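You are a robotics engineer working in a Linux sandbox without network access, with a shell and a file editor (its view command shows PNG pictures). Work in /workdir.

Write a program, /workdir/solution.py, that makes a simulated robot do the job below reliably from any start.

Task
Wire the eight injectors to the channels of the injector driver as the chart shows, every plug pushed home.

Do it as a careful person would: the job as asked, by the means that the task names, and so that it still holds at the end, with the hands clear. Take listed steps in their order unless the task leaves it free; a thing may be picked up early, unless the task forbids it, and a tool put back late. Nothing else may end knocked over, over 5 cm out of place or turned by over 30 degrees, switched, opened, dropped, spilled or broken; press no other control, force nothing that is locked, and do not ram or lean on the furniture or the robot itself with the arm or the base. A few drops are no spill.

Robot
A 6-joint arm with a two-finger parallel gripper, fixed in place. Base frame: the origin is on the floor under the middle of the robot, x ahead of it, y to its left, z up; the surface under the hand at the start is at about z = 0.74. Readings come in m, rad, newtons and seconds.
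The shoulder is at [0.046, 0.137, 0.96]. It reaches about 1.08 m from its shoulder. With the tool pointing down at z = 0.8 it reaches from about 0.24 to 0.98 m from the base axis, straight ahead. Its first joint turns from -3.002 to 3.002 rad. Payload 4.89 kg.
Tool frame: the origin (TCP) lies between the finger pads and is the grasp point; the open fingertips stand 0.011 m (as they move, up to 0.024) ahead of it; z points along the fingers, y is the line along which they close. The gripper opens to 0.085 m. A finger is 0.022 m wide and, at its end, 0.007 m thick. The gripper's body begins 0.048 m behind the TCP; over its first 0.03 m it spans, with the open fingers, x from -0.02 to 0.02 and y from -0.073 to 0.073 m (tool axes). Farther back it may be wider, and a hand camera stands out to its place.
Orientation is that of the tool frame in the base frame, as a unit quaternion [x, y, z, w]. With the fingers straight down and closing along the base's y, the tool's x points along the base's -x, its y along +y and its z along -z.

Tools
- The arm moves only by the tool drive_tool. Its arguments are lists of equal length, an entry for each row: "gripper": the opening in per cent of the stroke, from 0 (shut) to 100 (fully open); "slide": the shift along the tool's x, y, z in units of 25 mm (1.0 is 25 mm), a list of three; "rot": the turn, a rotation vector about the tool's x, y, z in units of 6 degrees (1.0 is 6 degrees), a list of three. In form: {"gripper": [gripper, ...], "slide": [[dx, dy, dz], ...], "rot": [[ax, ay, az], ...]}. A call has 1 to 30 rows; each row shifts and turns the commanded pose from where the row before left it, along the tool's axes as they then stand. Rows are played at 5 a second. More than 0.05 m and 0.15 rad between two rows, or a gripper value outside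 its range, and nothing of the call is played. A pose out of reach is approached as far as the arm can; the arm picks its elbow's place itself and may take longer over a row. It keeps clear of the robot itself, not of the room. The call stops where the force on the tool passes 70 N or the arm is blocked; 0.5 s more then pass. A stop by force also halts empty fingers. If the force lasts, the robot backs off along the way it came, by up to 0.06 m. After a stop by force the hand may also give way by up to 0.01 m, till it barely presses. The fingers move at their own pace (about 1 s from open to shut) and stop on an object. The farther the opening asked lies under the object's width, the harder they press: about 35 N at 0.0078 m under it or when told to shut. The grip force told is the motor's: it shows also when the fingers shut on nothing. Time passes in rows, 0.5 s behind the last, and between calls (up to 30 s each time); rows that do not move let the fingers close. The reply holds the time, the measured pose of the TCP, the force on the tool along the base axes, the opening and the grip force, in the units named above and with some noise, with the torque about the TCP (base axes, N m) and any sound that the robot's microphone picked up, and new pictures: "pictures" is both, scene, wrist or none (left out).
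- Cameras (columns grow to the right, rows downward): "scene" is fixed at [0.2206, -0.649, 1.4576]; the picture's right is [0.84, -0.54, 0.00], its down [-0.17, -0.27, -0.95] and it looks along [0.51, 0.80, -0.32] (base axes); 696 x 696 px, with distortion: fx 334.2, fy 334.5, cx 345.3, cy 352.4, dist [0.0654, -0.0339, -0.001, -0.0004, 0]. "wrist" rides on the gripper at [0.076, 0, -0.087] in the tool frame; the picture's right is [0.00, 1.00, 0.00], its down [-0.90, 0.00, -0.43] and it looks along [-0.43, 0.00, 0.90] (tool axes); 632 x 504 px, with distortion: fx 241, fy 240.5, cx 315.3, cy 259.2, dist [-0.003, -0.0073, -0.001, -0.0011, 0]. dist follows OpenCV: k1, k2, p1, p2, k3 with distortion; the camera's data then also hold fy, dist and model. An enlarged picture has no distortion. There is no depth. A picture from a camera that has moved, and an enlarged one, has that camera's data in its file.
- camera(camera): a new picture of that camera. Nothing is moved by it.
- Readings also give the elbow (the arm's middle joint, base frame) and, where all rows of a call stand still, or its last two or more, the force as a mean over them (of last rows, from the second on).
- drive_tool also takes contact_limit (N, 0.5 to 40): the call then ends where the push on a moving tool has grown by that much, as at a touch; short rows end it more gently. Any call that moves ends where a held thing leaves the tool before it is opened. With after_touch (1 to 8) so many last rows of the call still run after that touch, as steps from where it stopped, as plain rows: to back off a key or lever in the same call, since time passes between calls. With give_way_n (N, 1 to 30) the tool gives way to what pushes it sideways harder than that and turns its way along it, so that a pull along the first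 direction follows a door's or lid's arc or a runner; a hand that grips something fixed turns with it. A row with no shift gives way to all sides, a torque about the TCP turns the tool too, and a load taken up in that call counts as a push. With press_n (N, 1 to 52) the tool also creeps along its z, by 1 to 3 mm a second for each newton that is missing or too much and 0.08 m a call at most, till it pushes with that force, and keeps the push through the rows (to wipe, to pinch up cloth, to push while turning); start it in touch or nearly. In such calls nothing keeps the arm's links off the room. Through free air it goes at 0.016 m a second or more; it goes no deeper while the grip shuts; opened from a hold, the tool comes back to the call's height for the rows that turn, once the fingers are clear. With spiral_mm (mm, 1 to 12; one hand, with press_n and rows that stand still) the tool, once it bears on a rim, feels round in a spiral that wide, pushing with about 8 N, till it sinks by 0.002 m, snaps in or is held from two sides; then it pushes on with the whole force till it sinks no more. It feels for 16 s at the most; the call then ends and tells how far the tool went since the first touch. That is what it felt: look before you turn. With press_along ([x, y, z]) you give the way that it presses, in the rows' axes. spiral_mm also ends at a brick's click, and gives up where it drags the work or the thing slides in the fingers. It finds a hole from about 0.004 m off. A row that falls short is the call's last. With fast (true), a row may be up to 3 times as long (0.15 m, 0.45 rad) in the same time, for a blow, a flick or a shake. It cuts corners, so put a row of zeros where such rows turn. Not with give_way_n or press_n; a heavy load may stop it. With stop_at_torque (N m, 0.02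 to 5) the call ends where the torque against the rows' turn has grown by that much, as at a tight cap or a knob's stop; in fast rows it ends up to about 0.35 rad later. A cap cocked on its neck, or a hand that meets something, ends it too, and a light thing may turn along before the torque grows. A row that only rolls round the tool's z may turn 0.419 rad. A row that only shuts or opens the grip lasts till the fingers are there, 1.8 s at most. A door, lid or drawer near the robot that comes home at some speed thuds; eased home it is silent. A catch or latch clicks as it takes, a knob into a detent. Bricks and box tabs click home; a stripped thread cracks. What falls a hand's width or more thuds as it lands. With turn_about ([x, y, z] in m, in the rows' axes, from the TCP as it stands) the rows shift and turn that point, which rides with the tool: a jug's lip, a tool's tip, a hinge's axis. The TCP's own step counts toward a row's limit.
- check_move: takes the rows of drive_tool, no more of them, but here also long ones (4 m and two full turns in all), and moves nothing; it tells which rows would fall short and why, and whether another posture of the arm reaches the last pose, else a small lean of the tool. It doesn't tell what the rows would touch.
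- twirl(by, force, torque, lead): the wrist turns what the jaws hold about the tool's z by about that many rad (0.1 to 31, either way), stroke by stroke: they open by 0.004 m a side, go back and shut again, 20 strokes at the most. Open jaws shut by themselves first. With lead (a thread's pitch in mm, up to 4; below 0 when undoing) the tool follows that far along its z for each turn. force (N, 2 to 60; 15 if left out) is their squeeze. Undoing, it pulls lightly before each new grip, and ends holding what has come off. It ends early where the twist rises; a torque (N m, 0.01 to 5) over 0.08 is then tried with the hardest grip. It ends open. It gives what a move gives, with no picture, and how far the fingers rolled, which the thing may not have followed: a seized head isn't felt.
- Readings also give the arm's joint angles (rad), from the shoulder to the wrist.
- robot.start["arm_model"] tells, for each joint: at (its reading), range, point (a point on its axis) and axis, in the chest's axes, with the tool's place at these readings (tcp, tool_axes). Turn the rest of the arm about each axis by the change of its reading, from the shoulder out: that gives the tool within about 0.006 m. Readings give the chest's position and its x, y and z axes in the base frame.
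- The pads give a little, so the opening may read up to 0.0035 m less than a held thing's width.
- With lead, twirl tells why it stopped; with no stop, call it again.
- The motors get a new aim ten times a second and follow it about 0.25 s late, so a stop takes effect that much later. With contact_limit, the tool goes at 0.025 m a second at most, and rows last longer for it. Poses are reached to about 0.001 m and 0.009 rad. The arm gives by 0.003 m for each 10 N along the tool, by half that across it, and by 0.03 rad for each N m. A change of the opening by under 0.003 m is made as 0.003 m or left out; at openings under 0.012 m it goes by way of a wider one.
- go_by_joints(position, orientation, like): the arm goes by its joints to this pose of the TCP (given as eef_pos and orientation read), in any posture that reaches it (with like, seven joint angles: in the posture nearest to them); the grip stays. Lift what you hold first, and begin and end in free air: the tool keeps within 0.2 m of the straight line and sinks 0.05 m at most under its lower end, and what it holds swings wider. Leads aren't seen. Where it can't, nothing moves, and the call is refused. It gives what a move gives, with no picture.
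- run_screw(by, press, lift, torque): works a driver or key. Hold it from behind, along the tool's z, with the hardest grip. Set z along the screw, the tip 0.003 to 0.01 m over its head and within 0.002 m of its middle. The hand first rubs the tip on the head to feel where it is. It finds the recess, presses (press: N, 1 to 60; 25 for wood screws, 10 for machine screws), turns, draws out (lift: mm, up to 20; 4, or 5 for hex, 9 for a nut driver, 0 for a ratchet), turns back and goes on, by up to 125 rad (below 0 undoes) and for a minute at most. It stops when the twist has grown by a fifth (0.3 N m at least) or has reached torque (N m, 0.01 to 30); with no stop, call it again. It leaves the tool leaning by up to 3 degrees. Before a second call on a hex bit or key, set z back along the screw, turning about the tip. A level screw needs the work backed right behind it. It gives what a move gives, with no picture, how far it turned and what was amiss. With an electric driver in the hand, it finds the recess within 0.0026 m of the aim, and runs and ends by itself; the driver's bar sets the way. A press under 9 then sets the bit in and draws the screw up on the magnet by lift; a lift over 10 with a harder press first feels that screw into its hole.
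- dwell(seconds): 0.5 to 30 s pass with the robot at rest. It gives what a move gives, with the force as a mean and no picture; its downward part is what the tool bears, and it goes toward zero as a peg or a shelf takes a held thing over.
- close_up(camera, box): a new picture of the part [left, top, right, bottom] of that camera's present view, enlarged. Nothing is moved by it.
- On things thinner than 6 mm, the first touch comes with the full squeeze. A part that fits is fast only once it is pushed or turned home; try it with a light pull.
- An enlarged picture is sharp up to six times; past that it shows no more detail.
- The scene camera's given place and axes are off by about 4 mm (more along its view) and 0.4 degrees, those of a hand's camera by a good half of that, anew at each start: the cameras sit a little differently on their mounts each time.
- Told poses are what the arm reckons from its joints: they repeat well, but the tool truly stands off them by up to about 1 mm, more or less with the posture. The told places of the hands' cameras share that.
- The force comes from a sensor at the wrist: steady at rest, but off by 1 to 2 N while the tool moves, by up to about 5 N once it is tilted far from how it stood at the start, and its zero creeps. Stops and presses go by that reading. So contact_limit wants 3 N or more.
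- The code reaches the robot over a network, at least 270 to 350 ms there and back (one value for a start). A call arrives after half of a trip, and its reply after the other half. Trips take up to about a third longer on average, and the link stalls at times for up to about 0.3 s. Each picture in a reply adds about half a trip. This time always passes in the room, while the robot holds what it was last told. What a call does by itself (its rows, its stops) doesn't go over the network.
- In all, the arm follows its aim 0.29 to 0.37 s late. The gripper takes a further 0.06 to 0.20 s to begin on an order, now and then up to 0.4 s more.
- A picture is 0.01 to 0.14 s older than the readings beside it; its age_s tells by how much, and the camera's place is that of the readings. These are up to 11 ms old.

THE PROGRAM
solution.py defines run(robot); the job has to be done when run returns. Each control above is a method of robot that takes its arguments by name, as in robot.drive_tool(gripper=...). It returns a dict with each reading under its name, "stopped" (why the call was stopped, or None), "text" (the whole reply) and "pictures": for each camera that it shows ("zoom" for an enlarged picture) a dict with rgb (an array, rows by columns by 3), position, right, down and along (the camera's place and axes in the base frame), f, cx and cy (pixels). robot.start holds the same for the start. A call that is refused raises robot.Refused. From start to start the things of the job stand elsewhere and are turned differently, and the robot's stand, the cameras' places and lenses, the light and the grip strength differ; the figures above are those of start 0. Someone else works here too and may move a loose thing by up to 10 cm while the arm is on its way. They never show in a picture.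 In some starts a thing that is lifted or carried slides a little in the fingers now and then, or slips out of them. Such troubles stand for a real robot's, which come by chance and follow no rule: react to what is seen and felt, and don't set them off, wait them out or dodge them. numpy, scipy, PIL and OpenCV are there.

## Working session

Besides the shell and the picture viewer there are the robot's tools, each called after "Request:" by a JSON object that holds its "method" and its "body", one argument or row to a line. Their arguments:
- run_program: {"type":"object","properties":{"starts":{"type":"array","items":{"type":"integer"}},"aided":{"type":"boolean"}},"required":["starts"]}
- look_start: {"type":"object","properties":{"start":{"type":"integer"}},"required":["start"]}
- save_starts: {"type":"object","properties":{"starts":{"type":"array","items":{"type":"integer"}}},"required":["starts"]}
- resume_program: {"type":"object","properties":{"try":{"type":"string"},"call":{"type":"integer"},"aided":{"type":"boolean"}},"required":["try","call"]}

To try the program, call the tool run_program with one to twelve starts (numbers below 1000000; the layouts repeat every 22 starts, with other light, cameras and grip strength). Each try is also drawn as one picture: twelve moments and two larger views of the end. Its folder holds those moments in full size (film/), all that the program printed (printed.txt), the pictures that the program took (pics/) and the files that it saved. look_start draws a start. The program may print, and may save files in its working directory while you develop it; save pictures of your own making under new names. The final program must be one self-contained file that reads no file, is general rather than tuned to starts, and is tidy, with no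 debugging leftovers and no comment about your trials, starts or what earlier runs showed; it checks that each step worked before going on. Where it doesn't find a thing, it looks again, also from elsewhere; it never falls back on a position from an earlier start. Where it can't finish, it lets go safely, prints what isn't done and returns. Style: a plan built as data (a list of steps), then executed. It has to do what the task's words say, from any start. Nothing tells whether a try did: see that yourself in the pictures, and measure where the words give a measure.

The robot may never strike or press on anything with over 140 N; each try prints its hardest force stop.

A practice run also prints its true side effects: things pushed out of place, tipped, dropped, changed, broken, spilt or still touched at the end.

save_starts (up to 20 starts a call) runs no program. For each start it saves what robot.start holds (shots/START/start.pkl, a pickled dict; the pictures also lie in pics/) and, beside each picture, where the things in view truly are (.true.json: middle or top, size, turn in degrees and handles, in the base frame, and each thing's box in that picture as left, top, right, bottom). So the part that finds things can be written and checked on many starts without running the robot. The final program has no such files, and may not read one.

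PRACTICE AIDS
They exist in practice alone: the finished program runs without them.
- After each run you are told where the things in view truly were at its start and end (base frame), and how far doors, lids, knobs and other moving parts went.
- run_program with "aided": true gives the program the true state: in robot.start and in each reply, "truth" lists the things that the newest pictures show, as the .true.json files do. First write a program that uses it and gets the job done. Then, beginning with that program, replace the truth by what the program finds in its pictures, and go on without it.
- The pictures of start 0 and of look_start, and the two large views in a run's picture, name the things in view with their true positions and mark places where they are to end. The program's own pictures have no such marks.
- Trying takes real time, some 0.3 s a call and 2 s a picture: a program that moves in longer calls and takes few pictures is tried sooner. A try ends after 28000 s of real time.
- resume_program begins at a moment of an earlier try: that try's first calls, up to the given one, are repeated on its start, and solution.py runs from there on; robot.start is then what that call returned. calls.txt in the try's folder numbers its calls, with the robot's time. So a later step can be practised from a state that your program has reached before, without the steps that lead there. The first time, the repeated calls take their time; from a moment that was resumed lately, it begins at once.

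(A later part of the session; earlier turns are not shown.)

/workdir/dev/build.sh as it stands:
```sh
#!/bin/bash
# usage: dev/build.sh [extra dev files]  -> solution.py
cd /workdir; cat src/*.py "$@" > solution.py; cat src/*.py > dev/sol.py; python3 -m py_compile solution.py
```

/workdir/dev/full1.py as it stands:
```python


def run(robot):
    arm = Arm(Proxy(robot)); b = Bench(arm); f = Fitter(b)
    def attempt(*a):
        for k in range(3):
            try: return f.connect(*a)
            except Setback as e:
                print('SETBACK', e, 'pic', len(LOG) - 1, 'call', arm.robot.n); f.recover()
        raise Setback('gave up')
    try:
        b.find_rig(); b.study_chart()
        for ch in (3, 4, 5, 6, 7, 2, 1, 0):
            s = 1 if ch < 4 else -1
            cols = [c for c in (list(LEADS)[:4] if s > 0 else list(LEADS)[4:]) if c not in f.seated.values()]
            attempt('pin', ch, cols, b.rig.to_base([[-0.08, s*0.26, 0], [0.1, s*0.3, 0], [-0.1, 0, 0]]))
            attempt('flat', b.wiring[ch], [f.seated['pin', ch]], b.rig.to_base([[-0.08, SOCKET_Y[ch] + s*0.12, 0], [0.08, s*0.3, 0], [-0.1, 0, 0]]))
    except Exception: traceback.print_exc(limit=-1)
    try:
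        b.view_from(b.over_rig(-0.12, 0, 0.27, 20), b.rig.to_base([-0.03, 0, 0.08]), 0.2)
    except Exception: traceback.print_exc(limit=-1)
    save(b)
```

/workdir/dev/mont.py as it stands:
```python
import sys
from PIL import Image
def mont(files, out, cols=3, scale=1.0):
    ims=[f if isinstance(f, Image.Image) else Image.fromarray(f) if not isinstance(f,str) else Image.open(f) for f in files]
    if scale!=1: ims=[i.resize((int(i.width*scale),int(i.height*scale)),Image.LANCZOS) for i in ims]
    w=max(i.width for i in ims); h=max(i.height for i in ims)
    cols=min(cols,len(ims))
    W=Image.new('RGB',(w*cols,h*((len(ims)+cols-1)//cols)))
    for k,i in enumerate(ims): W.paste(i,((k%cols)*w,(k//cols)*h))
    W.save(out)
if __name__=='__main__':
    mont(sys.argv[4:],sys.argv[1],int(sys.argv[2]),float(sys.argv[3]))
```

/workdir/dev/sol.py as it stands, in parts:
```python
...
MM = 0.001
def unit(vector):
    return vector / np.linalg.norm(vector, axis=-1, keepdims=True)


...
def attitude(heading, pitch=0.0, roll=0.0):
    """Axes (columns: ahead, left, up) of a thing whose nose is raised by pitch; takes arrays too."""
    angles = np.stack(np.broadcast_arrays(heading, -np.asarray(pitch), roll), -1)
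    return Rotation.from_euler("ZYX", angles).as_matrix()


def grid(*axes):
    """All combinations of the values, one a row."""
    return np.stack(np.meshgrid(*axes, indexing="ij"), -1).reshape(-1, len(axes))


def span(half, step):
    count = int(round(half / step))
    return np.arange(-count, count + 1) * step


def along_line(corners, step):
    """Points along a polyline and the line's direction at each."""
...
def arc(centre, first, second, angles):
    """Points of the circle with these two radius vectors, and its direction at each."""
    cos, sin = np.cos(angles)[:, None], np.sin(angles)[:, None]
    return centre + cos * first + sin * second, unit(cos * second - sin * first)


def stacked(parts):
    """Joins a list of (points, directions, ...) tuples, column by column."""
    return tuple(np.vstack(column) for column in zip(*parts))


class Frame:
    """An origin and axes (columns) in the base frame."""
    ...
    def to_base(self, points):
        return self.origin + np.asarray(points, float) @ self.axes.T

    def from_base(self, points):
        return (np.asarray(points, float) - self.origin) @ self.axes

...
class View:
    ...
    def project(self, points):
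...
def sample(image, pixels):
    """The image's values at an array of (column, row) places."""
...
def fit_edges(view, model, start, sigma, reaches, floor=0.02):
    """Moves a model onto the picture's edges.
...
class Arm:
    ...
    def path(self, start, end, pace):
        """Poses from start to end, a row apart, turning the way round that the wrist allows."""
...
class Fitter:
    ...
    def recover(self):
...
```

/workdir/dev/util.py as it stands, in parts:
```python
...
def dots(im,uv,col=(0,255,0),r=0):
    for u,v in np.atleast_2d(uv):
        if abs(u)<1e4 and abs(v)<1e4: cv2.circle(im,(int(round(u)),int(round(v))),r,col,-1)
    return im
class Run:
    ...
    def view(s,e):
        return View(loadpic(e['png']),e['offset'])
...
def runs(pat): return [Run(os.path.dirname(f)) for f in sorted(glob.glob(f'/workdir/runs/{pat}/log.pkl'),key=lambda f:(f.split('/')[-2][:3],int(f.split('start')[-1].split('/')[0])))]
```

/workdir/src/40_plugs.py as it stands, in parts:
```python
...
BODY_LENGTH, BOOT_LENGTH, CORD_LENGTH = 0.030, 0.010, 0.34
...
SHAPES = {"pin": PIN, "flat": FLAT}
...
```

Request:
{"method": "run_program", "body": {
  "starts": [0,4,10]
}}

```text
start 0: the program ran to its end; ended at 423 s after 258 calls; force stops 1, the hardest at 102 N; side effects: none; picture: runs/014_start0/film.png
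truly, at the start (base frame, m): red injector lead middle [0.367, 0.504, 0.743]; red pin plug middle [0.399, 0.395, 0.746], turned -153.0 degrees; red flat plug middle [0.435, 0.417, 0.746], turned -153.0 degrees; blue injector lead middle [0.358, 0.68, 0.743]; blue pin plug middle [0.396, 0.573, 0.746], turned -150.0 degrees; blue flat plug middle [0.431, 0.597, 0.747], turned -150.0 degrees; yellow injector lead middle [0.413, 0.672, 0.744]; yellow pin plug middle [0.494, 0.592, 0.746], turned -124.0 degrees; yellow flat plug middle [0.515, 0.629, 0.746], turned -124.0 degrees; green injector lead middle [0.469, 0.769, 0.743]; green pin plug middle [0.533, 0.675, 0.746], turned -135.0 degrees; green flat plug middle [0.561, 0.707, 0.746], turned -135.0 degrees; white injector lead middle [0.775, -0.03, 0.743]; white pin plug middle [0.718, 0.069, 0.746], turned 19.0 degrees; white flat plug middle [0.759, 0.08, 0.746], turned 19.0 degrees; orange injector lead middle [0.809, 0.075, 0.743]
truly, at the end (base frame, m): red injector lead middle [0.551, 0.449, 0.813]; red pin plug middle [0.615, 0.379, 0.77], turned -45.0 degrees; red flat plug middle [0.643, 0.473, 0.885], turned -48.0 degrees; blue injector lead middle [0.482, 0.359, 0.759]; blue pin plug middle [0.583, 0.412, 0.77], turned -45.0 degrees; blue flat plug middle [0.52, 0.464, 0.801], turned -33.0 degrees; yellow injector lead middle [0.551, 0.302, 0.774]; yellow pin plug middle [0.502, 0.402, 0.749], turned 112.0 degrees; yellow flat plug middle [0.478, 0.373, 0.748], turned 91.0 degrees; green injector lead middle [0.469, 0.769, 0.743]; green pin plug middle [0.533, 0.675, 0.746], turned -135.0 degrees; green flat plug middle [0.561, 0.707, 0.746], turned -135.0 degrees; white injector lead middle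 [0.529, 0.229, 0.717]; white pin plug middle [0.648, 0.346, 0.77], turned -45.0 degrees; white flat plug middle [0.503, 0.187, 0.565], turned -168.0 degrees; orange injector lead middle [0.605, 0.347, 0.824]
0.3] [-2.9 -1.6 -0. ] 0.0133 [] None
   adv 7.0 [-2.  -0.7 -0.6] [-28.6  -0.2   4.3] 0.0127 ['heard: snap'] None
   adv -1.0 [-2.  -0.4 -0.8] [-4.9 -2.   0.6] 0.0127 ['heard: snap'] None
flat 5 purple [28, -286, 6] -22 0.91 t 246.6
   held [ 17.5  -0.  -25.3] -6 0.0169 0.93
   socket [-0.4  0.4  0.1] 0.72 w 0.0169
   adv -13.0 [-12.8   0.4   0.1] [-0.1 -0.3  0.3] 0.0169 [] None
   adv -5.0 [-7.2 -0.2 -0.4] [-7.  -1.2  1.9] 0.0169 [] None
   adv 7.0 [ 0.2  0.1 -0.4] [-22.2  -0.4   3.2] 0.0169 ['heard: snap'] None
   adv 1.2 [ 0.3  0.  -0.5] [-3.7 -1.8  0.9] 0.0169 ['heard: snap'] None
pin 7 black [144, -264, 6] 79 0.77 t 278.0
   held [ 17.9  -0.  -25. ] -6 0.0133 0.82
   socket [ 0.5  0.6 -0.1] 0.89 w 0.0133
   adv -19.0 [-18.8   0.2   0.2] [0.  0.2 0.3] 0.0133 [] None
   adv -11.0 [-13.1  -0.5   0.1] [-5.1 -1.6  2.2] 0.0133 [] None
   adv 7.0 [-2.  -0.3 -0.5] [-26.6   2.4   6.4] 0.0133 ['heard: snap'] None
   adv -1.0 [-2.1 -0.2 -0.7] [-4.  -0.9  0.8] 0.0133 ['heard: snap'] None
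flat 7 black [71, -272, 6] -2 0.89 t 308.2
   held [ 17.9   0.  -25.1] -6 0.0169 0.89
   socket [-1.  -0.1  0.5] 0.74 w 0.0169
   adv -13.0 [-13.1   0.3  -0.2] [-0.  -0.2  0.4] 0.0169 [] None
   adv -5.0 [-8.4 -0.3 -0.3] [-9.6  2.3  1.4] 0.0169 [] None
   adv 7.0 [-0.4 -0.  -0.4] [-20.5   3.9   3.2] 0.0169 ['heard: snap'] None
   adv 0.6 [-0.2 -0.  -0.4] [-3.9  2.   0.7] 0.0169 ['heard: snap'] None
pin 2 blue [-29, 318, 6] -105 0.85 t 336.7
   held [ 18.1  -0.  -24.3] -6 0.0133 0.83
   socket [0.8 0.5 0.3] 0.91 w 0.0133
   adv -19.0 [-19.3   0.1  -0.4] [-0.5 -0.1  0.1] 0.0133 [] None
   adv -11.0 [-12.4   0.   -0.1] [-5.1  0.7  2.1] 0.0127 [] None
   adv 7.0 [-0.9 -0.2 -0.2] [-22.8  -1.    6.7] 0.0127 ['heard: snap'] None
   adv 0.1 [-0.9 -0.2 -0.3] [-4.1 -0.5  0.4] 0.0127 ['heard: snap'] None
flat 6 blue [30, 245, 6] 7 0.87 t 368.3
   held [ 17.7   0.  -25.5] -6 0.0172 0.9
   socket [-0.2  0.3  0.2] 0.71 w 0.0172
   adv -13.0 [-13.4  -0.1  -0.1] [-0.4  0.1  0.6] 0.0172 [] None
   adv -5.0 [-10.9  -0.    0.2] [-17.3   1.3   3.2] 0.0172 [] None
   adv -22.0 [-21.9  -0.2  -0.4] [0.2 0.2 0.3] 0.0172 [] None
SETBACK the contact missed its socket pic 82 call 238
flat 6 blue [-9, 63, 8] 0 0.64 t 403.9
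SETBACK the blue plug is not where it was pic 85 call 247
flat 6 blue [-9, 64, 8] 1 0.63 t 413.3
SETBACK the blue plug is not where it was pic 88 call 254
Traceback (most recent call last):
  File "solution.py", line 950, in attempt
    raise Setback('gave up')
<run_path>.Setback: gave up

start 4: the program ran to its end; ended at 160 s after 104 calls; force stops 0; side effects: none; picture: runs/014_start4/film.png
truly, at the start (base frame, m): red injector lead middle [0.253, 0.358, 0.743]; red pin plug middle [0.356, 0.312, 0.746], turned -103.0 degrees; red flat plug middle [0.363, 0.353, 0.746], turned -104.0 degrees; blue injector lead middle [0.312, 0.543, 0.743]; blue pin plug middle [0.383, 0.454, 0.746], turned -131.0 degrees; blue flat plug middle [0.408, 0.488, 0.746], turned -131.0 degrees; yellow injector lead middle [0.347, 0.631, 0.743]; yellow pin plug middle [0.417, 0.544, 0.746], turned -133.0 degrees; yellow flat plug middle [0.436, 0.567, 0.746], turned -135.0 degrees; green injector lead middle [0.376, 0.696, 0.743]; green pin plug middle [0.468, 0.631, 0.746], turned -116.0 degrees; green flat plug middle [0.483, 0.667, 0.746], turned -115.0 degrees; white injector lead middle [0.817, -0.019, 0.744]; white pin plug middle [0.704, 0.003, 0.746], turned 70.0 degrees; white flat plug middle [0.724, 0.036, 0.746], turned 70.0 degrees; orange injector lead middle [0.708, 0.031, 0.747]
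truly, at the end (base frame, m): red injector lead middle [0.473, 0.311, 0.833]; red pin plug middle [0.544, 0.308, 0.77], turned -45.0 degrees; red flat plug middle [0.573, 0.402, 0.886], turned -45.0 degrees; blue injector lead middle [0.312, 0.543, 0.743]; blue pin plug middle [0.383, 0.454, 0.746], turned -131.0 degrees; blue flat plug middle [0.408, 0.488, 0.746], turned -131.0 degrees; yellow injector lead middle [0.347, 0.631, 0.743]; yellow pin plug middle [0.417, 0.544, 0.746], turned -133.0 degrees; yellow flat plug middle [0.436, 0.567, 0.746], turned -135.0 degrees; green injector lead middle [0.376, 0.696, 0.743]; green pin plug middle [0.468, 0.631, 0.746], turned -116.0 degrees; green flat plug middle [0.483, 0.667, 0.746], turned -115.0 degrees; white injector lead middle [0.584, 0.151, 0.75]; white pin plug middle [0.577, 0.276, 0.77], turned -45.0 degrees; white flat plug middle [0.637, 0.214, 0.747], turned 26.0 degrees; orange injector lead middle [0.573, 0.124, 0.744]
pin 3 red [-145, 162, 6] -58 0.79 t 17.6
   held [ 18.3   0.  -25.3] -6 0.0128 0.81
   socket [ 0.1 -0.3 -0.3] 0.89 w 0.0128
   adv -19.0 [-18.5   0.1   0.2] [ 0.   0.5 -0.2] 0.0128 [] None
   adv -11.0 [-12.2   0.2   0.3] [-4.2  0.5  0.5] 0.0128 [] None
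   adv 7.0 [-1.3 -0.2 -0.3] [-27.2  -0.3   5.9] 0.0128 ['heard: snap'] None
   adv -0.3 [-1.3 -0.2 -0.5] [-4.8  0.7  0.4] 0.0128 ['heard: snap'] None
flat 2 red [-91, 176, 6] 49 0.82 t 46.4
   held [ 17.8  -0.  -24.9] -6 0.0172 0.79
   socket [-0.3  0.1  0.3] 0.61 w 0.0172
   adv -13.0 [-13.3  -0.   -0.1] [-0.6  0.4  0. ] 0.0172 [] None
   adv -5.0 [-7.6 -0.4 -0.4] [-9.6 -1.3  1.6] 0.0172 [] None
   adv 7.0 [-0.8 -0.4 -0.2] [-25.6  -1.    3.8] 0.0168 ['heard: snap'] None
   adv 0.2 [-0.7 -0.3 -0.2] [-5.5 -0.5 -0.1] 0.0168 ['heard: snap'] None
pin 4 white [-115, -308, 6] 115 0.74 t 73.3
   held [ 18.1   0.  -25.4] -6 0.0132 0.65
   socket [ 0.  -0.3 -0.4] 0.88 w 0.0132
   adv -19.0 [-19.   -0.4   0.5] [-0.5 -0.  -0.6] 0.0132 [] None
   adv -11.0 [-11.9  -0.2   0.3] [-4.6  0.   1.5] 0.0132 [] None
   adv 7.0 [-0.4 -0.1  0.2] [-24.6   1.6   6.2] 0.0128 ['heard: snap'] None
   adv 0.6 [-0.4 -0.   0. ] [-5.  -0.2 -0.1] 0.0128 ['heard: snap'] None
flat 3 white [-18, -124, 6] 62 0.88 t 106.7
SETBACK the grip did not close on the plug pic 33 call 80
flat 3 white [-15, -121, 6] 69 0.88 t 124.1
SETBACK the grip did not close on the plug pic 36 call 90
flat 3 white [-16, -116, 6] 69 0.86 t 142.2
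SETBACK the grip did not close on the plug pic 39 call 100
Traceback (most recent call last):
  File "solution.py", line 950, in attempt
    raise Setback('gave up')
<run_path>.Setback: gave up

start 10: the program ran to its end; ended at 385 s after 220 calls; force stops 0; side effects: none; picture: runs/014_start10/film.png
truly, at the start (base frame, m): red injector lead middle [0.555, -0.06, 0.744]; red pin plug middle [0.46, -0.109, 0.746], turned 116.0 degrees; red flat plug middle [0.481, -0.145, 0.746], turned 116.0 degrees; blue injector lead middle [0.582, 0.035, 0.743]; blue pin plug middle [0.494, -0.036, 0.746], turned 140.0 degrees; blue flat plug middle [0.528, -0.061, 0.746], turned 140.0 degrees; yellow injector lead middle [0.733, -0.02, 0.743]; yellow pin plug middle [0.68, -0.121, 0.746], turned 163.0 degrees; yellow flat plug middle [0.721, -0.13, 0.746], turned 163.0 degrees; green injector lead middle [0.746, -0.253, 0.743]; green pin plug middle [0.712, -0.361, 0.746], turned 173.0 degrees; green flat plug middle [0.754, -0.363, 0.746], turned 173.0 degrees; white injector lead middle [0.173, -0.413, 0.743]; white pin plug middle [0.209, -0.306, 0.746], turned -29.0 degrees; white flat plug middle [0.244, -0.329, 0.746], turned -29.0 degrees; orange injector lead middle [0.15, -0.524, 0.743]
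truly, at the end (base frame, m): red injector lead middle [0.515, -0.229, 0.832]; red pin plug middle [0.455, -0.168, 0.754], turned -147.0 degrees; red flat plug middle [0.487, -0.18, 0.758], turned -122.0 degrees; blue injector lead middle [0.452, -0.19, 0.833]; blue pin plug middle [0.45, -0.262, 0.77], turned -135.0 degrees; blue flat plug middle [0.544, -0.291, 0.886], turned -135.0 degrees; yellow injector lead middle [0.733, -0.02, 0.743]; yellow pin plug middle [0.68, -0.121, 0.746], turned 163.0 degrees; yellow flat plug middle [0.721, -0.13, 0.746], turned 163.0 degrees; green injector lead middle [0.746, -0.253, 0.743]; green pin plug middle [0.712, -0.361, 0.746], turned 173.0 degrees; green flat plug middle [0.754, -0.363, 0.746], turned 173.0 degrees; white injector lead middle [0.403, -0.238, 0.848]; white pin plug middle [0.417, -0.294, 0.77], turned -135.0 degrees; white flat plug middle [0.511, -0.323, 0.886], turned -135.0 degrees; orange injector lead middle [0.37, -0.271, 0.848]
 -0.2 -0.6] [-5.  -1.5  0.8] 0.0129 ['heard: snap'] None
flat 4 orange [-1, -257, 6] -35 0.88 t 175.8
   held [ 17.8  -0.  -24.8] -6 0.0168 0.9
   socket [-0.7  0.2  0.6] 0.61 w 0.0171
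   adv -13.0 [-13.4  -0.1  -0.4] [ 0.4 -0.3  0.2] 0.0171 [] None
   adv -5.0 [-7.4  0.1 -0.6] [-5.8  0.1 -0.6] 0.0168 [] None
   adv 7.0 [ 0.3 -0.1 -0.6] [-19.6  -0.1   4. ] 0.0168 ['heard: snap'] None
   adv 1.3 [ 0.4 -0.1 -0.7] [-3.5 -0.3 -0.1] 0.0168 ['heard: snap'] None
pin 6 purple [66, -253, 6] 88 0.86 t 205.4
   held [ 17.6   0.  -24.8] -6 0.0133 0.8
   socket [-0.   0.3 -0.2] 0.93 w 0.0133
   adv -19.0 [-18.8  -0.1  -0.8] [ 0.2 -0.2  0.2] 0.0129 [] None
   adv -11.0 [-11.9   0.1   0.2] [-3.7  0.2  1.5] 0.0129 [] None
   adv 7.0 [ 0.   0.2 -0. ] [-22.1  -1.8   6.7] 0.0129 ['heard: snap'] None
   adv 1.0 [-0.   0.2 -0.2] [-4.3 -1.4  1. ] 0.0129 ['heard: snap'] None
flat 5 purple [52, -244, 6] -6 0.9 t 237.3
   held [ 17.6  -0.  -24.8] -6 0.0171 0.91
   socket [-0.5  0.   0.3] 0.59 w 0.0171
   adv -13.0 [-12.9   0.2  -1. ] [ 0.2 -0.   0.1] 0.0171 [] None
   adv -5.0 [-7.4  0.3 -0.3] [-8.9  1.1  2.6] 0.0171 [] None
   adv 7.0 [ 1.1  0.3 -0.5] [-17.2  -0.1   3.5] 0.0168 ['heard: snap'] None
   adv 2.1 [ 1.1  0.4 -0.6] [-5.1 -1.1  1.3] 0.0168 ['heard: snap'] None
pin 7 black [142, -261, 6] 87 0.75 t 269.4
   held [ 18.2  -0.  -25.3] -6 0.0129 0.74
   socket [ 0.1  0.5 -0.3] 0.91 w 0.0133
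   adv -19.0 [-19.1   0.2   0.2] [ 0.4 -0.2  0.3] 0.0133 [] None
   adv -11.0 [-11.7  -0.4   0.4] [-2.1 -1.2  1.6] 0.0129 [] None
   adv 7.0 [-0.9  0.  -0.4] [-25.   -3.1   7. ] 0.0129 ['heard: snap'] None
   adv 0.1 [-0.9 -0.  -0.4] [-5.4 -1.9  0.6] 0.0129 ['heard: snap'] None
flat 7 black [75, -264, 6] 4 0.87 t 301.8
   held [ 17.5  -0.  -24.7] -6 0.0168 0.87
   socket [-0.7  0.   0.3] 0.65 w 0.0168
   adv -13.0 [-12.9   0.1   0.3] [ 0.5 -0.2  0.3] 0.0168 [] None
   adv -5.0 [-7.   0.2 -0.2] [-4.6 -0.3  1.7] 0.0168 [] None
   adv 7.0 [-0.6  0.3 -0.2] [-21.   -0.8   4. ] 0.0168 ['heard: snap'] None
   adv 0.4 [-0.5  0.2 -0.2] [-3.1  0.4  0.7] 0.0168 ['heard: snap'] None
pin 2 red [-69, 90, 6] 166 0.82 t 330.8
SETBACK the red plug is not where it was pic 70 call 199
pin 2 red [-69, 90, 6] 166 0.74 t 348.2
SETBACK the red plug is not where it was pic 75 call 208
pin 2 red [-70, 90, 6] 166 0.78 t 366.3
SETBACK the red plug is not where it was pic 79 call 216
Traceback (most recent call last):
  File "solution.py", line 950, in attempt
    raise Setback('gave up')
<run_path>.Setback: gave up
```

```bash
cd /workdir; grep -v -E "adv|socket \[|held" runs/014_start0/printed.txt | head -30; grep -E "pop|stopp|force" runs/014_start*/printed.txt | head;  grep -v -E "adv|socket \[|held" runs/014_start10/printed.txt | head -12; grep -v "drive_tool$\|close_up$" runs/014_start0/calls.txt | head
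```

```text
pin 3 red [-152, 191, 6] -108 0.79 t 18.1
flat 2 red [-59, 122, 6] 28 0.82 t 51.1
flat 2 red [-43, 128, 6] 30 0.82 t 68.1
pin 4 white [-161, -272, 6] 64 0.88 t 95.4
flat 3 white [-116, -252, 6] -70 0.91 t 127.8
pin 5 orange [-70, -221, 6] 73 0.78 t 156.7
flat 4 orange [-28, -225, 6] -28 0.89 t 187.4
pin 6 purple [58, -298, 6] 78 0.86 t 215.8
flat 5 purple [28, -286, 6] -22 0.91 t 246.6
pin 7 black [144, -264, 6] 79 0.77 t 278.0
flat 7 black [71, -272, 6] -2 0.89 t 308.2
pin 2 blue [-29, 318, 6] -105 0.85 t 336.7
flat 6 blue [30, 245, 6] 7 0.87 t 368.3
SETBACK the contact missed its socket pic 82 call 238
flat 6 blue [-9, 63, 8] 0 0.64 t 403.9
SETBACK the blue plug is not where it was pic 85 call 247
flat 6 blue [-9, 64, 8] 1 0.63 t 413.3
SETBACK the blue plug is not where it was pic 88 call 254
Traceback (most recent call last):
  File "solution.py", line 950, in attempt
    raise Setback('gave up')
<run_path>.Setback: gave up
runs/014_start0/printed.txt:SETBACK the arm stopped: stopped in row 7: the held thing left the tool; the commanded pose is now the measured one pic 16 call 40
pin 3 blue [-141, 217, 6] -84 0.77 t 18.9
flat 2 blue [-72, 225, 6] 41 0.93 t 51.1
pin 4 white [-150, -183, 6] 105 0.84 t 79.8
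flat 3 white [-58, -120, 6] -25 0.92 t 115.1
pin 5 orange [-26, -264, 6] 73 0.78 t 143.7
flat 4 orange [-1, -257, 6] -35 0.88 t 175.8
pin 6 purple [66, -253, 6] 88 0.86 t 205.4
flat 5 purple [52, -244, 6] -6 0.9 t 237.3
pin 7 black [142, -261, 6] 87 0.75 t 269.4
flat 7 black [75, -264, 6] 4 0.87 t 301.8
pin 2 red [-69, 90, 6] 166 0.82 t 330.8
SETBACK the red plug is not where it was pic 70 call 199
3 3.6 s camera
9 14.1 s camera
```

View /workdir/runs/014_start0/film.png

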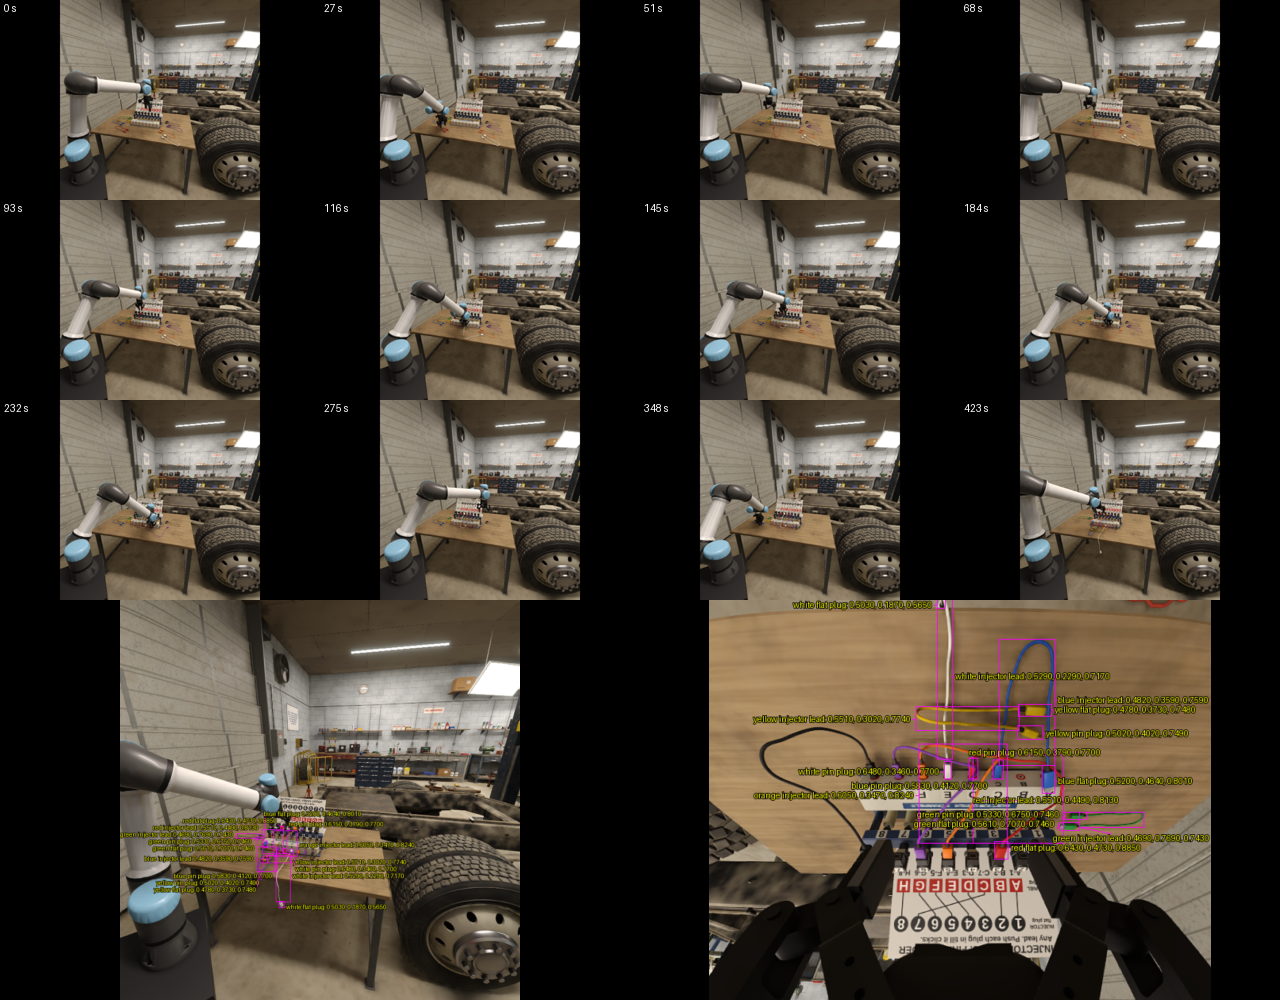

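```bash
cd /workdir && cat >> dev/util.py <<'E'
def show(r,idx,out='/workdir/pics/a.png',cols=2,scale=1.0):
    ims=[]
    for k in idx:
        rr,i=(r,k) if not isinstance(k,tuple) else k
        im=rr.view(rr.log[i]).rgb.copy(); cv2.putText(im,f"{rr.name[4:]} #{rr.log[i]['i']} {rr.log[i]['who'][0]}",(5,20),0,.7,(0,255,0),2); ims.append(im)
    mont(ims,out,cols,scale)
E
python3 - <<'E'
import sys; sys.path.insert(0,'/workdir/dev')
from util import *
a,b,c=runs('014*')
print([(e['i'],e['who'][0],e['who'][1]) for e in a.log[70:]])
show(a,[76,77,81,82,(c,-1),(c,70)],cols=3,scale=.75)
E
```

```text
[(70, 'push_home', 'connect'), (71, 'view_from', 'search'), (72, 'examine', 'search'), (73, 'examine', 'search'), (74, 'examine', 'search'), (75, 'examine', 'search'), (76, 'examine', 'pick'), (77, 'push_home', 'connect'), (78, 'view_from', 'search'), (79, 'examine', 'search'), (80, 'examine', 'pick'), (81, 'push_home', 'connect'), (82, 'push_home', 'connect'), (83, 'view_from', 'search'), (84, 'examine', 'search'), (85, 'examine', 'pick'), (86, 'view_from', 'search'), (87, 'examine', 'search'), (88, 'examine', 'pick'), (89, 'view_from', 'run')]
```

View /workdir/pics/a.png

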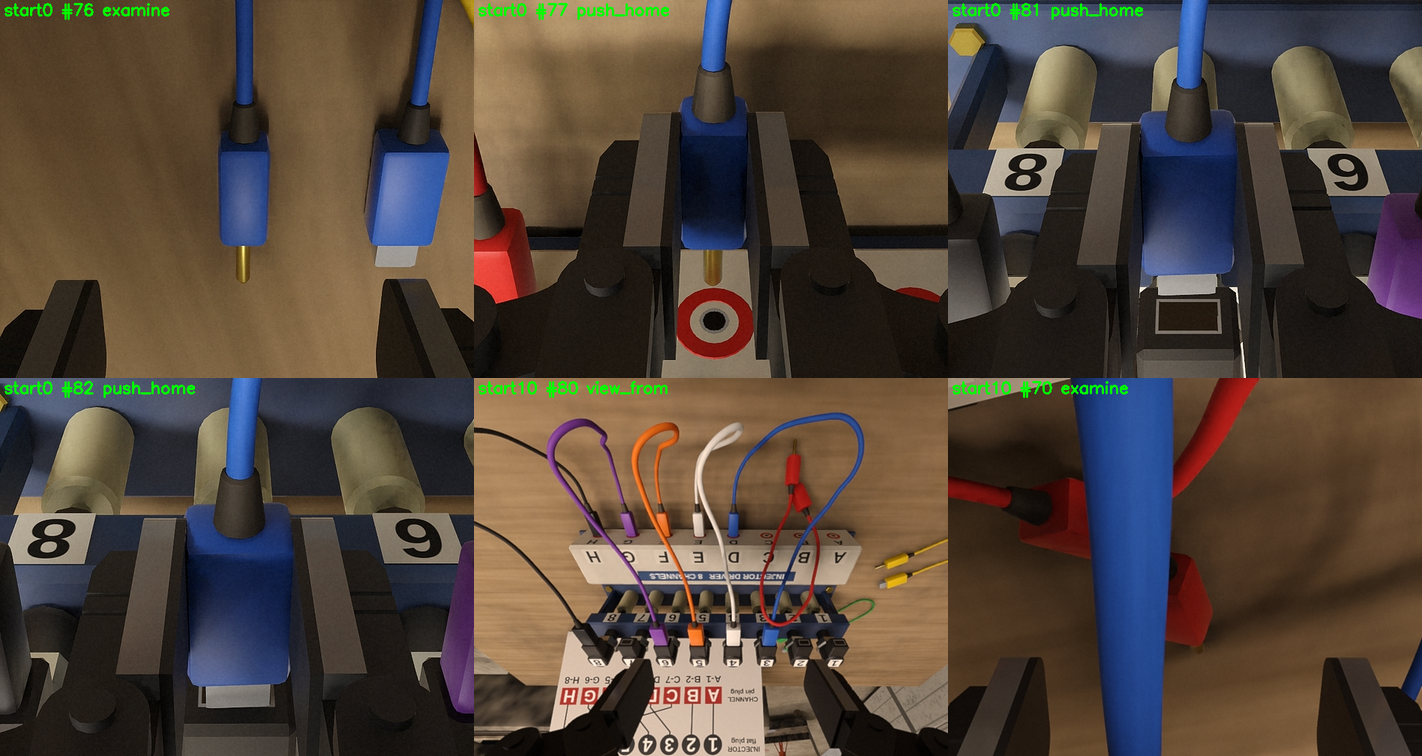

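```bash
cd /workdir
cat >> src/40_plugs.py <<'E'
def plug_outline(shape):
    """The edges of a plug that show from behind and above, a (points, directions) pair for each."""
    side, top, (length, wide, thick) = shape.width / 2, shape.height / 2, shape.contact
    rear, end, brow = -BODY_LENGTH, -BODY_LENGTH - BOOT_LENGTH, thick / 2 if shape.kind == "flat" else 0
    lines = [[[0, -side + 0.002, top], [0, side - 0.002, top]], [[rear, -side + 0.002, top], [rear, side - 0.002, top]],
             [[length, -wide / 2 + MM, brow], [length, wide / 2 - MM, brow]]]
    for s in (1, -1):
        lines += [[[rear, s * 0.0042, -top], [rear, s * (side - MM), -top]],
                  [[length - 0.004, s * wide / 2, brow], [length - MM, s * wide / 2, brow]],
                  [[rear - 0.002, s * 0.0037, 0], [end + MM, s * 0.0028, 0]]]
    return [along_line(line, 0.4 * MM) for line in lines] + [
        arc([end, 0, 0], [0, 0.0026, 0], [0, 0, 0.0026], np.linspace(0.5, 2.64, 10))]


E
dev/build.sh; python3 - <<'E'
import sys; sys.path.insert(0,'/workdir/dev')
from util import *
a,b,c=runs('014*')
ims=[]
for r,kind,col in ((c,'pin','orange'),(c,'flat','purple'),(a,'flat','blue')):
    e=[e for e in r.log if e.get('kind')==kind and e.get('colour')==col][0]
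    v=r.view(e); hand=Frame(*e['pose']); held=Frame(*e['held'])
    im=cv2.resize((255*(v.rgb/255.)**.7).astype(np.uint8),None,fx=2,fy=2,interpolation=cv2.INTER_CUBIC)
    P,D=stacked(plug_outline(SHAPES[kind])); dots(im,v.project(hand.to_base(held.to_base(P)))*2+.5,(0,255,0),1)
    ims.append(im[100:900,450:830])
mont(ims,'pics/a.png',3,1)
E
```

```text
(no output)
```

View /workdir/pics/a.png

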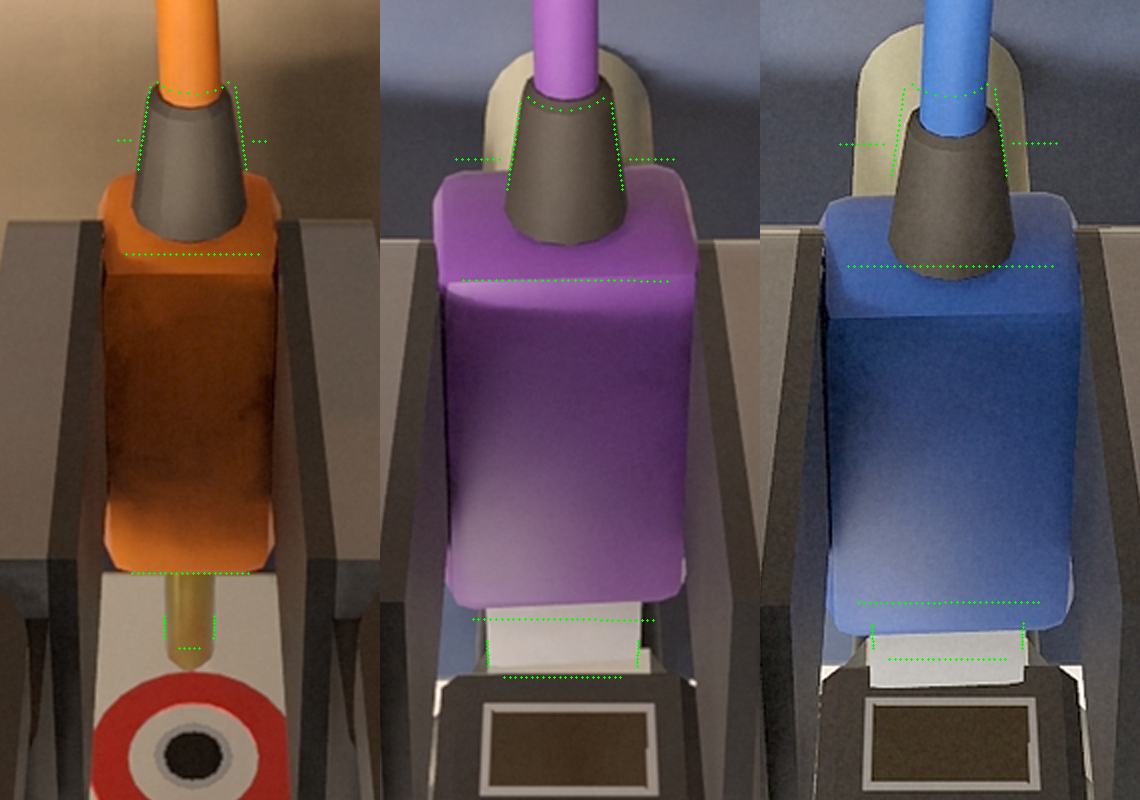

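```bash
cd /workdir && python3 - <<'E'
s=open('src/40_plugs.py').read()
s=s[:s.index('def plug_outline')]+'''def plug_outline(shape):
    """The edges of a plug that show from behind and above, a (points, directions) pair for each."""
    side, top, (length, wide, thick) = shape.width / 2, shape.height / 2, shape.contact
    rear, end, across = -BODY_LENGTH, -BODY_LENGTH - BOOT_LENGTH, side - 0.002
    lines = [[[-0.0005, -across, top - 0.0005], [-0.0005, across, top - 0.0005]],
             [[rear, -across, top], [rear, across, top]],
             [[length, -wide / 4, thick / 2 - 0.0005], [length, wide / 4, thick / 2 - 0.0005]]]
    for s in (1, -1):
        lines += [[[rear + 0.0005, s * 0.0042, 0.0005 - top], [rear + 0.0005, s * (side - MM), 0.0005 - top]],
                  [[length - 0.005, s * wide / 2, thick / 2], [length - 0.002, s * wide / 2, thick / 2]],
                  [[rear - 0.002, s * 0.0037, 0], [end + MM, s * 0.0028, 0]],
                  [[-0.007, s * side, top - MM], [-0.002, s * side, top - MM]],
                  [[rear + MM, s * side, 0.002 - top], [rear + MM, s * side, 0]]]
    return [along_line(line, 0.4 * MM) for line in lines] + [
        arc([end, 0, 0], [0, 0.002, 0], [0, 0, 0.002], np.linspace(0.5, 2.64, 10))]


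def fit_held_plug(view, hand, held, shape):
    """The plug's frame in the hand as the picture shows it, and the share of its edges found."""
    edges = plug_outline(shape)
    points, directions = stacked(edges)
    weights = np.concatenate([np.full(len(edge), len(edge) ** -0.5) for edge, _ in edges])
    plug = Frame(hand.to_base(held.origin), hand.axes @ held.axes)
    pivot = np.array([-BODY_LENGTH / 2, 0, 0])
    sight = unit((pivot - plug.from_base(view.eye)) * [1, 0, 1])
    _, normals = view.normals(plug.to_base(points), directions @ plug.axes.T)
    slopes = [cv2.GaussianBlur(np.gradient(view.tone, axis=axis), (0, 0), 1.5) for axis in (1, 0)]

    across, deep, pitch = grid(span(0.008, 0.0003), span(0.006, 0.002), np.radians(span(18, 1.5))).T
    shifts = np.outer(across, np.cross(sight, [0, 1, 0])) + np.outer(deep, sight)
    pixels = view.project(plug.to_base((points - pivot) @ attitude(0, pitch).transpose(0, 2, 1) + (pivot + shifts)[:, None]))
    strength = np.linalg.norm(sum(sample(slope, pixels) * normals[:, k, None] for k, slope in enumerate(slopes)), axis=-1)
    scores = strength / (strength + 0.04) @ weights / weights.sum()
    best = np.argmax(scores - 0.01 * np.hypot(np.linalg.norm(shifts, axis=1) / 0.002, pitch / 0.07))

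    def frame(values):
        axes = attitude(*values[3:])
        return Frame(plug.to_base(pivot + values[:3] - axes @ pivot), plug.axes @ axes)

    def model(values):
        return frame(values).to_base(points), directions @ frame(values).axes.T, np.zeros_like(points)

    values, found = fit_edges(view, model, [*shifts[best], 0, pitch[best], 0],
                              [0.0015, 0.0004, 0.0015, 0.02, 0.04, 0.04], (5, 3, 2, 1.5, 1.5), floor=0.012)
    return Frame(hand.from_base(frame(values).origin), hand.axes.T @ frame(values).axes), found


'''
open('src/40_plugs.py','w').write(s)
E
dev/build.sh; cat > dev/t_held.py <<'E'
from util import *
res={'pin':[],'flat':[]}; out={'pin':[],'flat':[]}
for r in runs(sys.argv[1]):
    for e in r.log:
        if 'held' not in e: continue
        v=r.view(e); hand=Frame(*e['pose']); held=Frame(*e['held']); sh=SHAPES[e['kind']]
        t=time.time(); f,q=fit_held_plug(v,hand,held,sh)
        tip=f.to_base([sh.contact[0],0,0]); d=held.from_base(tip)-[sh.contact[0],0,0]
        ang=Rotation.from_matrix(held.axes.T@f.axes).as_euler('ZYX',degrees=True)
        row=[]
        for P,D in plug_outline(sh):
            px,n=v.normals(hand.to_base(f.to_base(P)),D@f.axes.T@hand.axes.T); st=span(7,.25)
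            pr=sample(v.smooth,px[:,None]+st[:,None]*n[:,None]).mean(0); g=np.linalg.norm(np.gradient(pr,axis=0),axis=1)*np.exp(-(st/7)**2)
            row.append(st[g.argmax()])
        res[e['kind']].append(row); out[e['kind']].append(np.r_[d*1e3,ang])
        if len(sys.argv)>2: print(r.name,e['i'],e['kind'],e['colour'],(d*1e3).round(1),ang.round(1),round(q,2),round(time.time()-t,2))
for k in res:
    A=np.array(res[k]); print(k,len(A)); print(' med',np.median(A,0).round(1)); print(' mad',np.median(np.abs(A-np.median(A,0)),0).round(1))
    O=np.array(out[k]); print(' pose med',np.median(O,0).round(2),'mad',np.median(np.abs(O-np.median(O,0)),0).round(2))
E
python3 dev/t_held.py '014*' v
```

```text
014_start0 13 pin red [ 4.7 -0.3 -2.1] [-0.7 -0.3 -0.3] 0.9 0.42
014_start0 20 flat red [ 1.8 -0.2  0.2] [-0.2  0.1 -0.8] 0.84 0.37
014_start0 31 pin white [ 3.6  0.6 -0.8] [ 0.7  0.5 -0.1] 0.87 0.26
014_start0 35 flat white [0.1 0.1 0.4] [ 0.6 -1.5  0.7] 0.87 0.3
014_start0 44 pin orange [ 4.4  0.1 -2.2] [ 0.1 -0.3  0.1] 0.9 0.25
014_start0 48 flat orange [ 0.3 -0.   1.1] [ 0.  -1.8 -0.5] 0.84 0.27
014_start0 54 pin purple [ 3.   0.4 -0.1] [ 0.6  1.  -0.1] 0.87 0.23
014_start0 58 flat purple [ 0.1 -0.   0.6] [0.2 0.2 0.2] 0.82 0.36
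014_start0 66 pin black [ 3.3  0.9 -1. ] [ 1.  -0.   2.4] 0.9 0.23
014_start0 70 flat black [ 1.1 -0.2  0.1] [-0.3  0.2 -0.8] 0.96 0.28
014_start0 77 pin blue [ 2.6  0.1 -1.6] [0.2 0.  0.4] 0.82 0.24
014_start0 81 flat blue [ 1.2 -0.3  2.2] [-0.3  1.2 -2.5] 0.82 0.28
014_start4 13 pin red [ 4.4  0.2 -2.7] [ 0.4 -0.5  0. ] 0.85 0.23
014_start4 17 flat red [-0.3  0.5  1. ] [0.6 1.7 0. ] 0.79 0.3
014_start4 30 pin white [ 2.8 -0.2 -2.5] [ 0.2 -0.   0.1] 0.87 0.35
014_start10 12 pin blue [ 5.4 -0.4 -2.5] [-0.7 -0.7 -0. ] 0.84 0.31
014_start10 16 flat blue [ 0.3 -0.3 -0.3] [-0.1 -0.5 -0. ] 0.76 0.31
014_start10 27 pin white [ 4.6  0.6 -2.6] [ 0.8 -0.7 -0.2] 0.88 0.24
014_start10 31 flat white [ 1.2  0.1 -0.9] [0.3 0.1 0.2] 0.85 0.3
014_start10 39 pin orange [ 4.7  0.1 -2.8] [-0.  -1.   0.6] 0.9 0.25
014_start10 44 flat orange [ 0.3  0.1 -0.2] [0.1 0.2 0.2] 0.83 0.28
014_start10 50 pin purple [ 1.5  0.2 -1.7] [ 0.1  1.4 -1.2] 0.82 0.26
014_start10 54 flat purple [ 0.3  0.  -0.7] [ 0.1  0.1 -3.4] 0.73 0.3
014_start10 62 pin black [ 1.3  0.3 -1. ] [ 0.5  0.8 -0.6] 0.76 0.23
014_start10 66 flat black [ 1.2 -0.  -0.6] [0.2 0.1 0.1] 0.91 0.29
pin 13
 med [ 0.   0.   2.8  1.   0.2  1.5  0.2  1.8 -0.8 -0.8  0.  -0.5 -2.2  3.8]
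 mad [0.  0.  1.  0.8 0.5 1.5 0.2 1.2 1.  0.5 0.2 0.5 2.  0.5]
 pose med [ 3.58  0.15 -2.06  0.18 -0.04 -0.05] mad [1.03 0.21 0.55 0.34 0.51 0.19]
flat 12
 med [ 0.   0.  -0.5  0.  -0.2  1.6  1.1  0.2 -0.1  1.  -0.2 -0.8 -0.5  2. ]
 mad [0.  0.  0.4 0.  0.8 0.5 0.6 0.1 0.1 0.8 0.2 0.2 0.5 0.5]
 pose med [ 0.33 -0.01  0.16  0.12  0.11  0.  ] mad [0.46 0.13 0.58 0.19 0.07 0.35]
```

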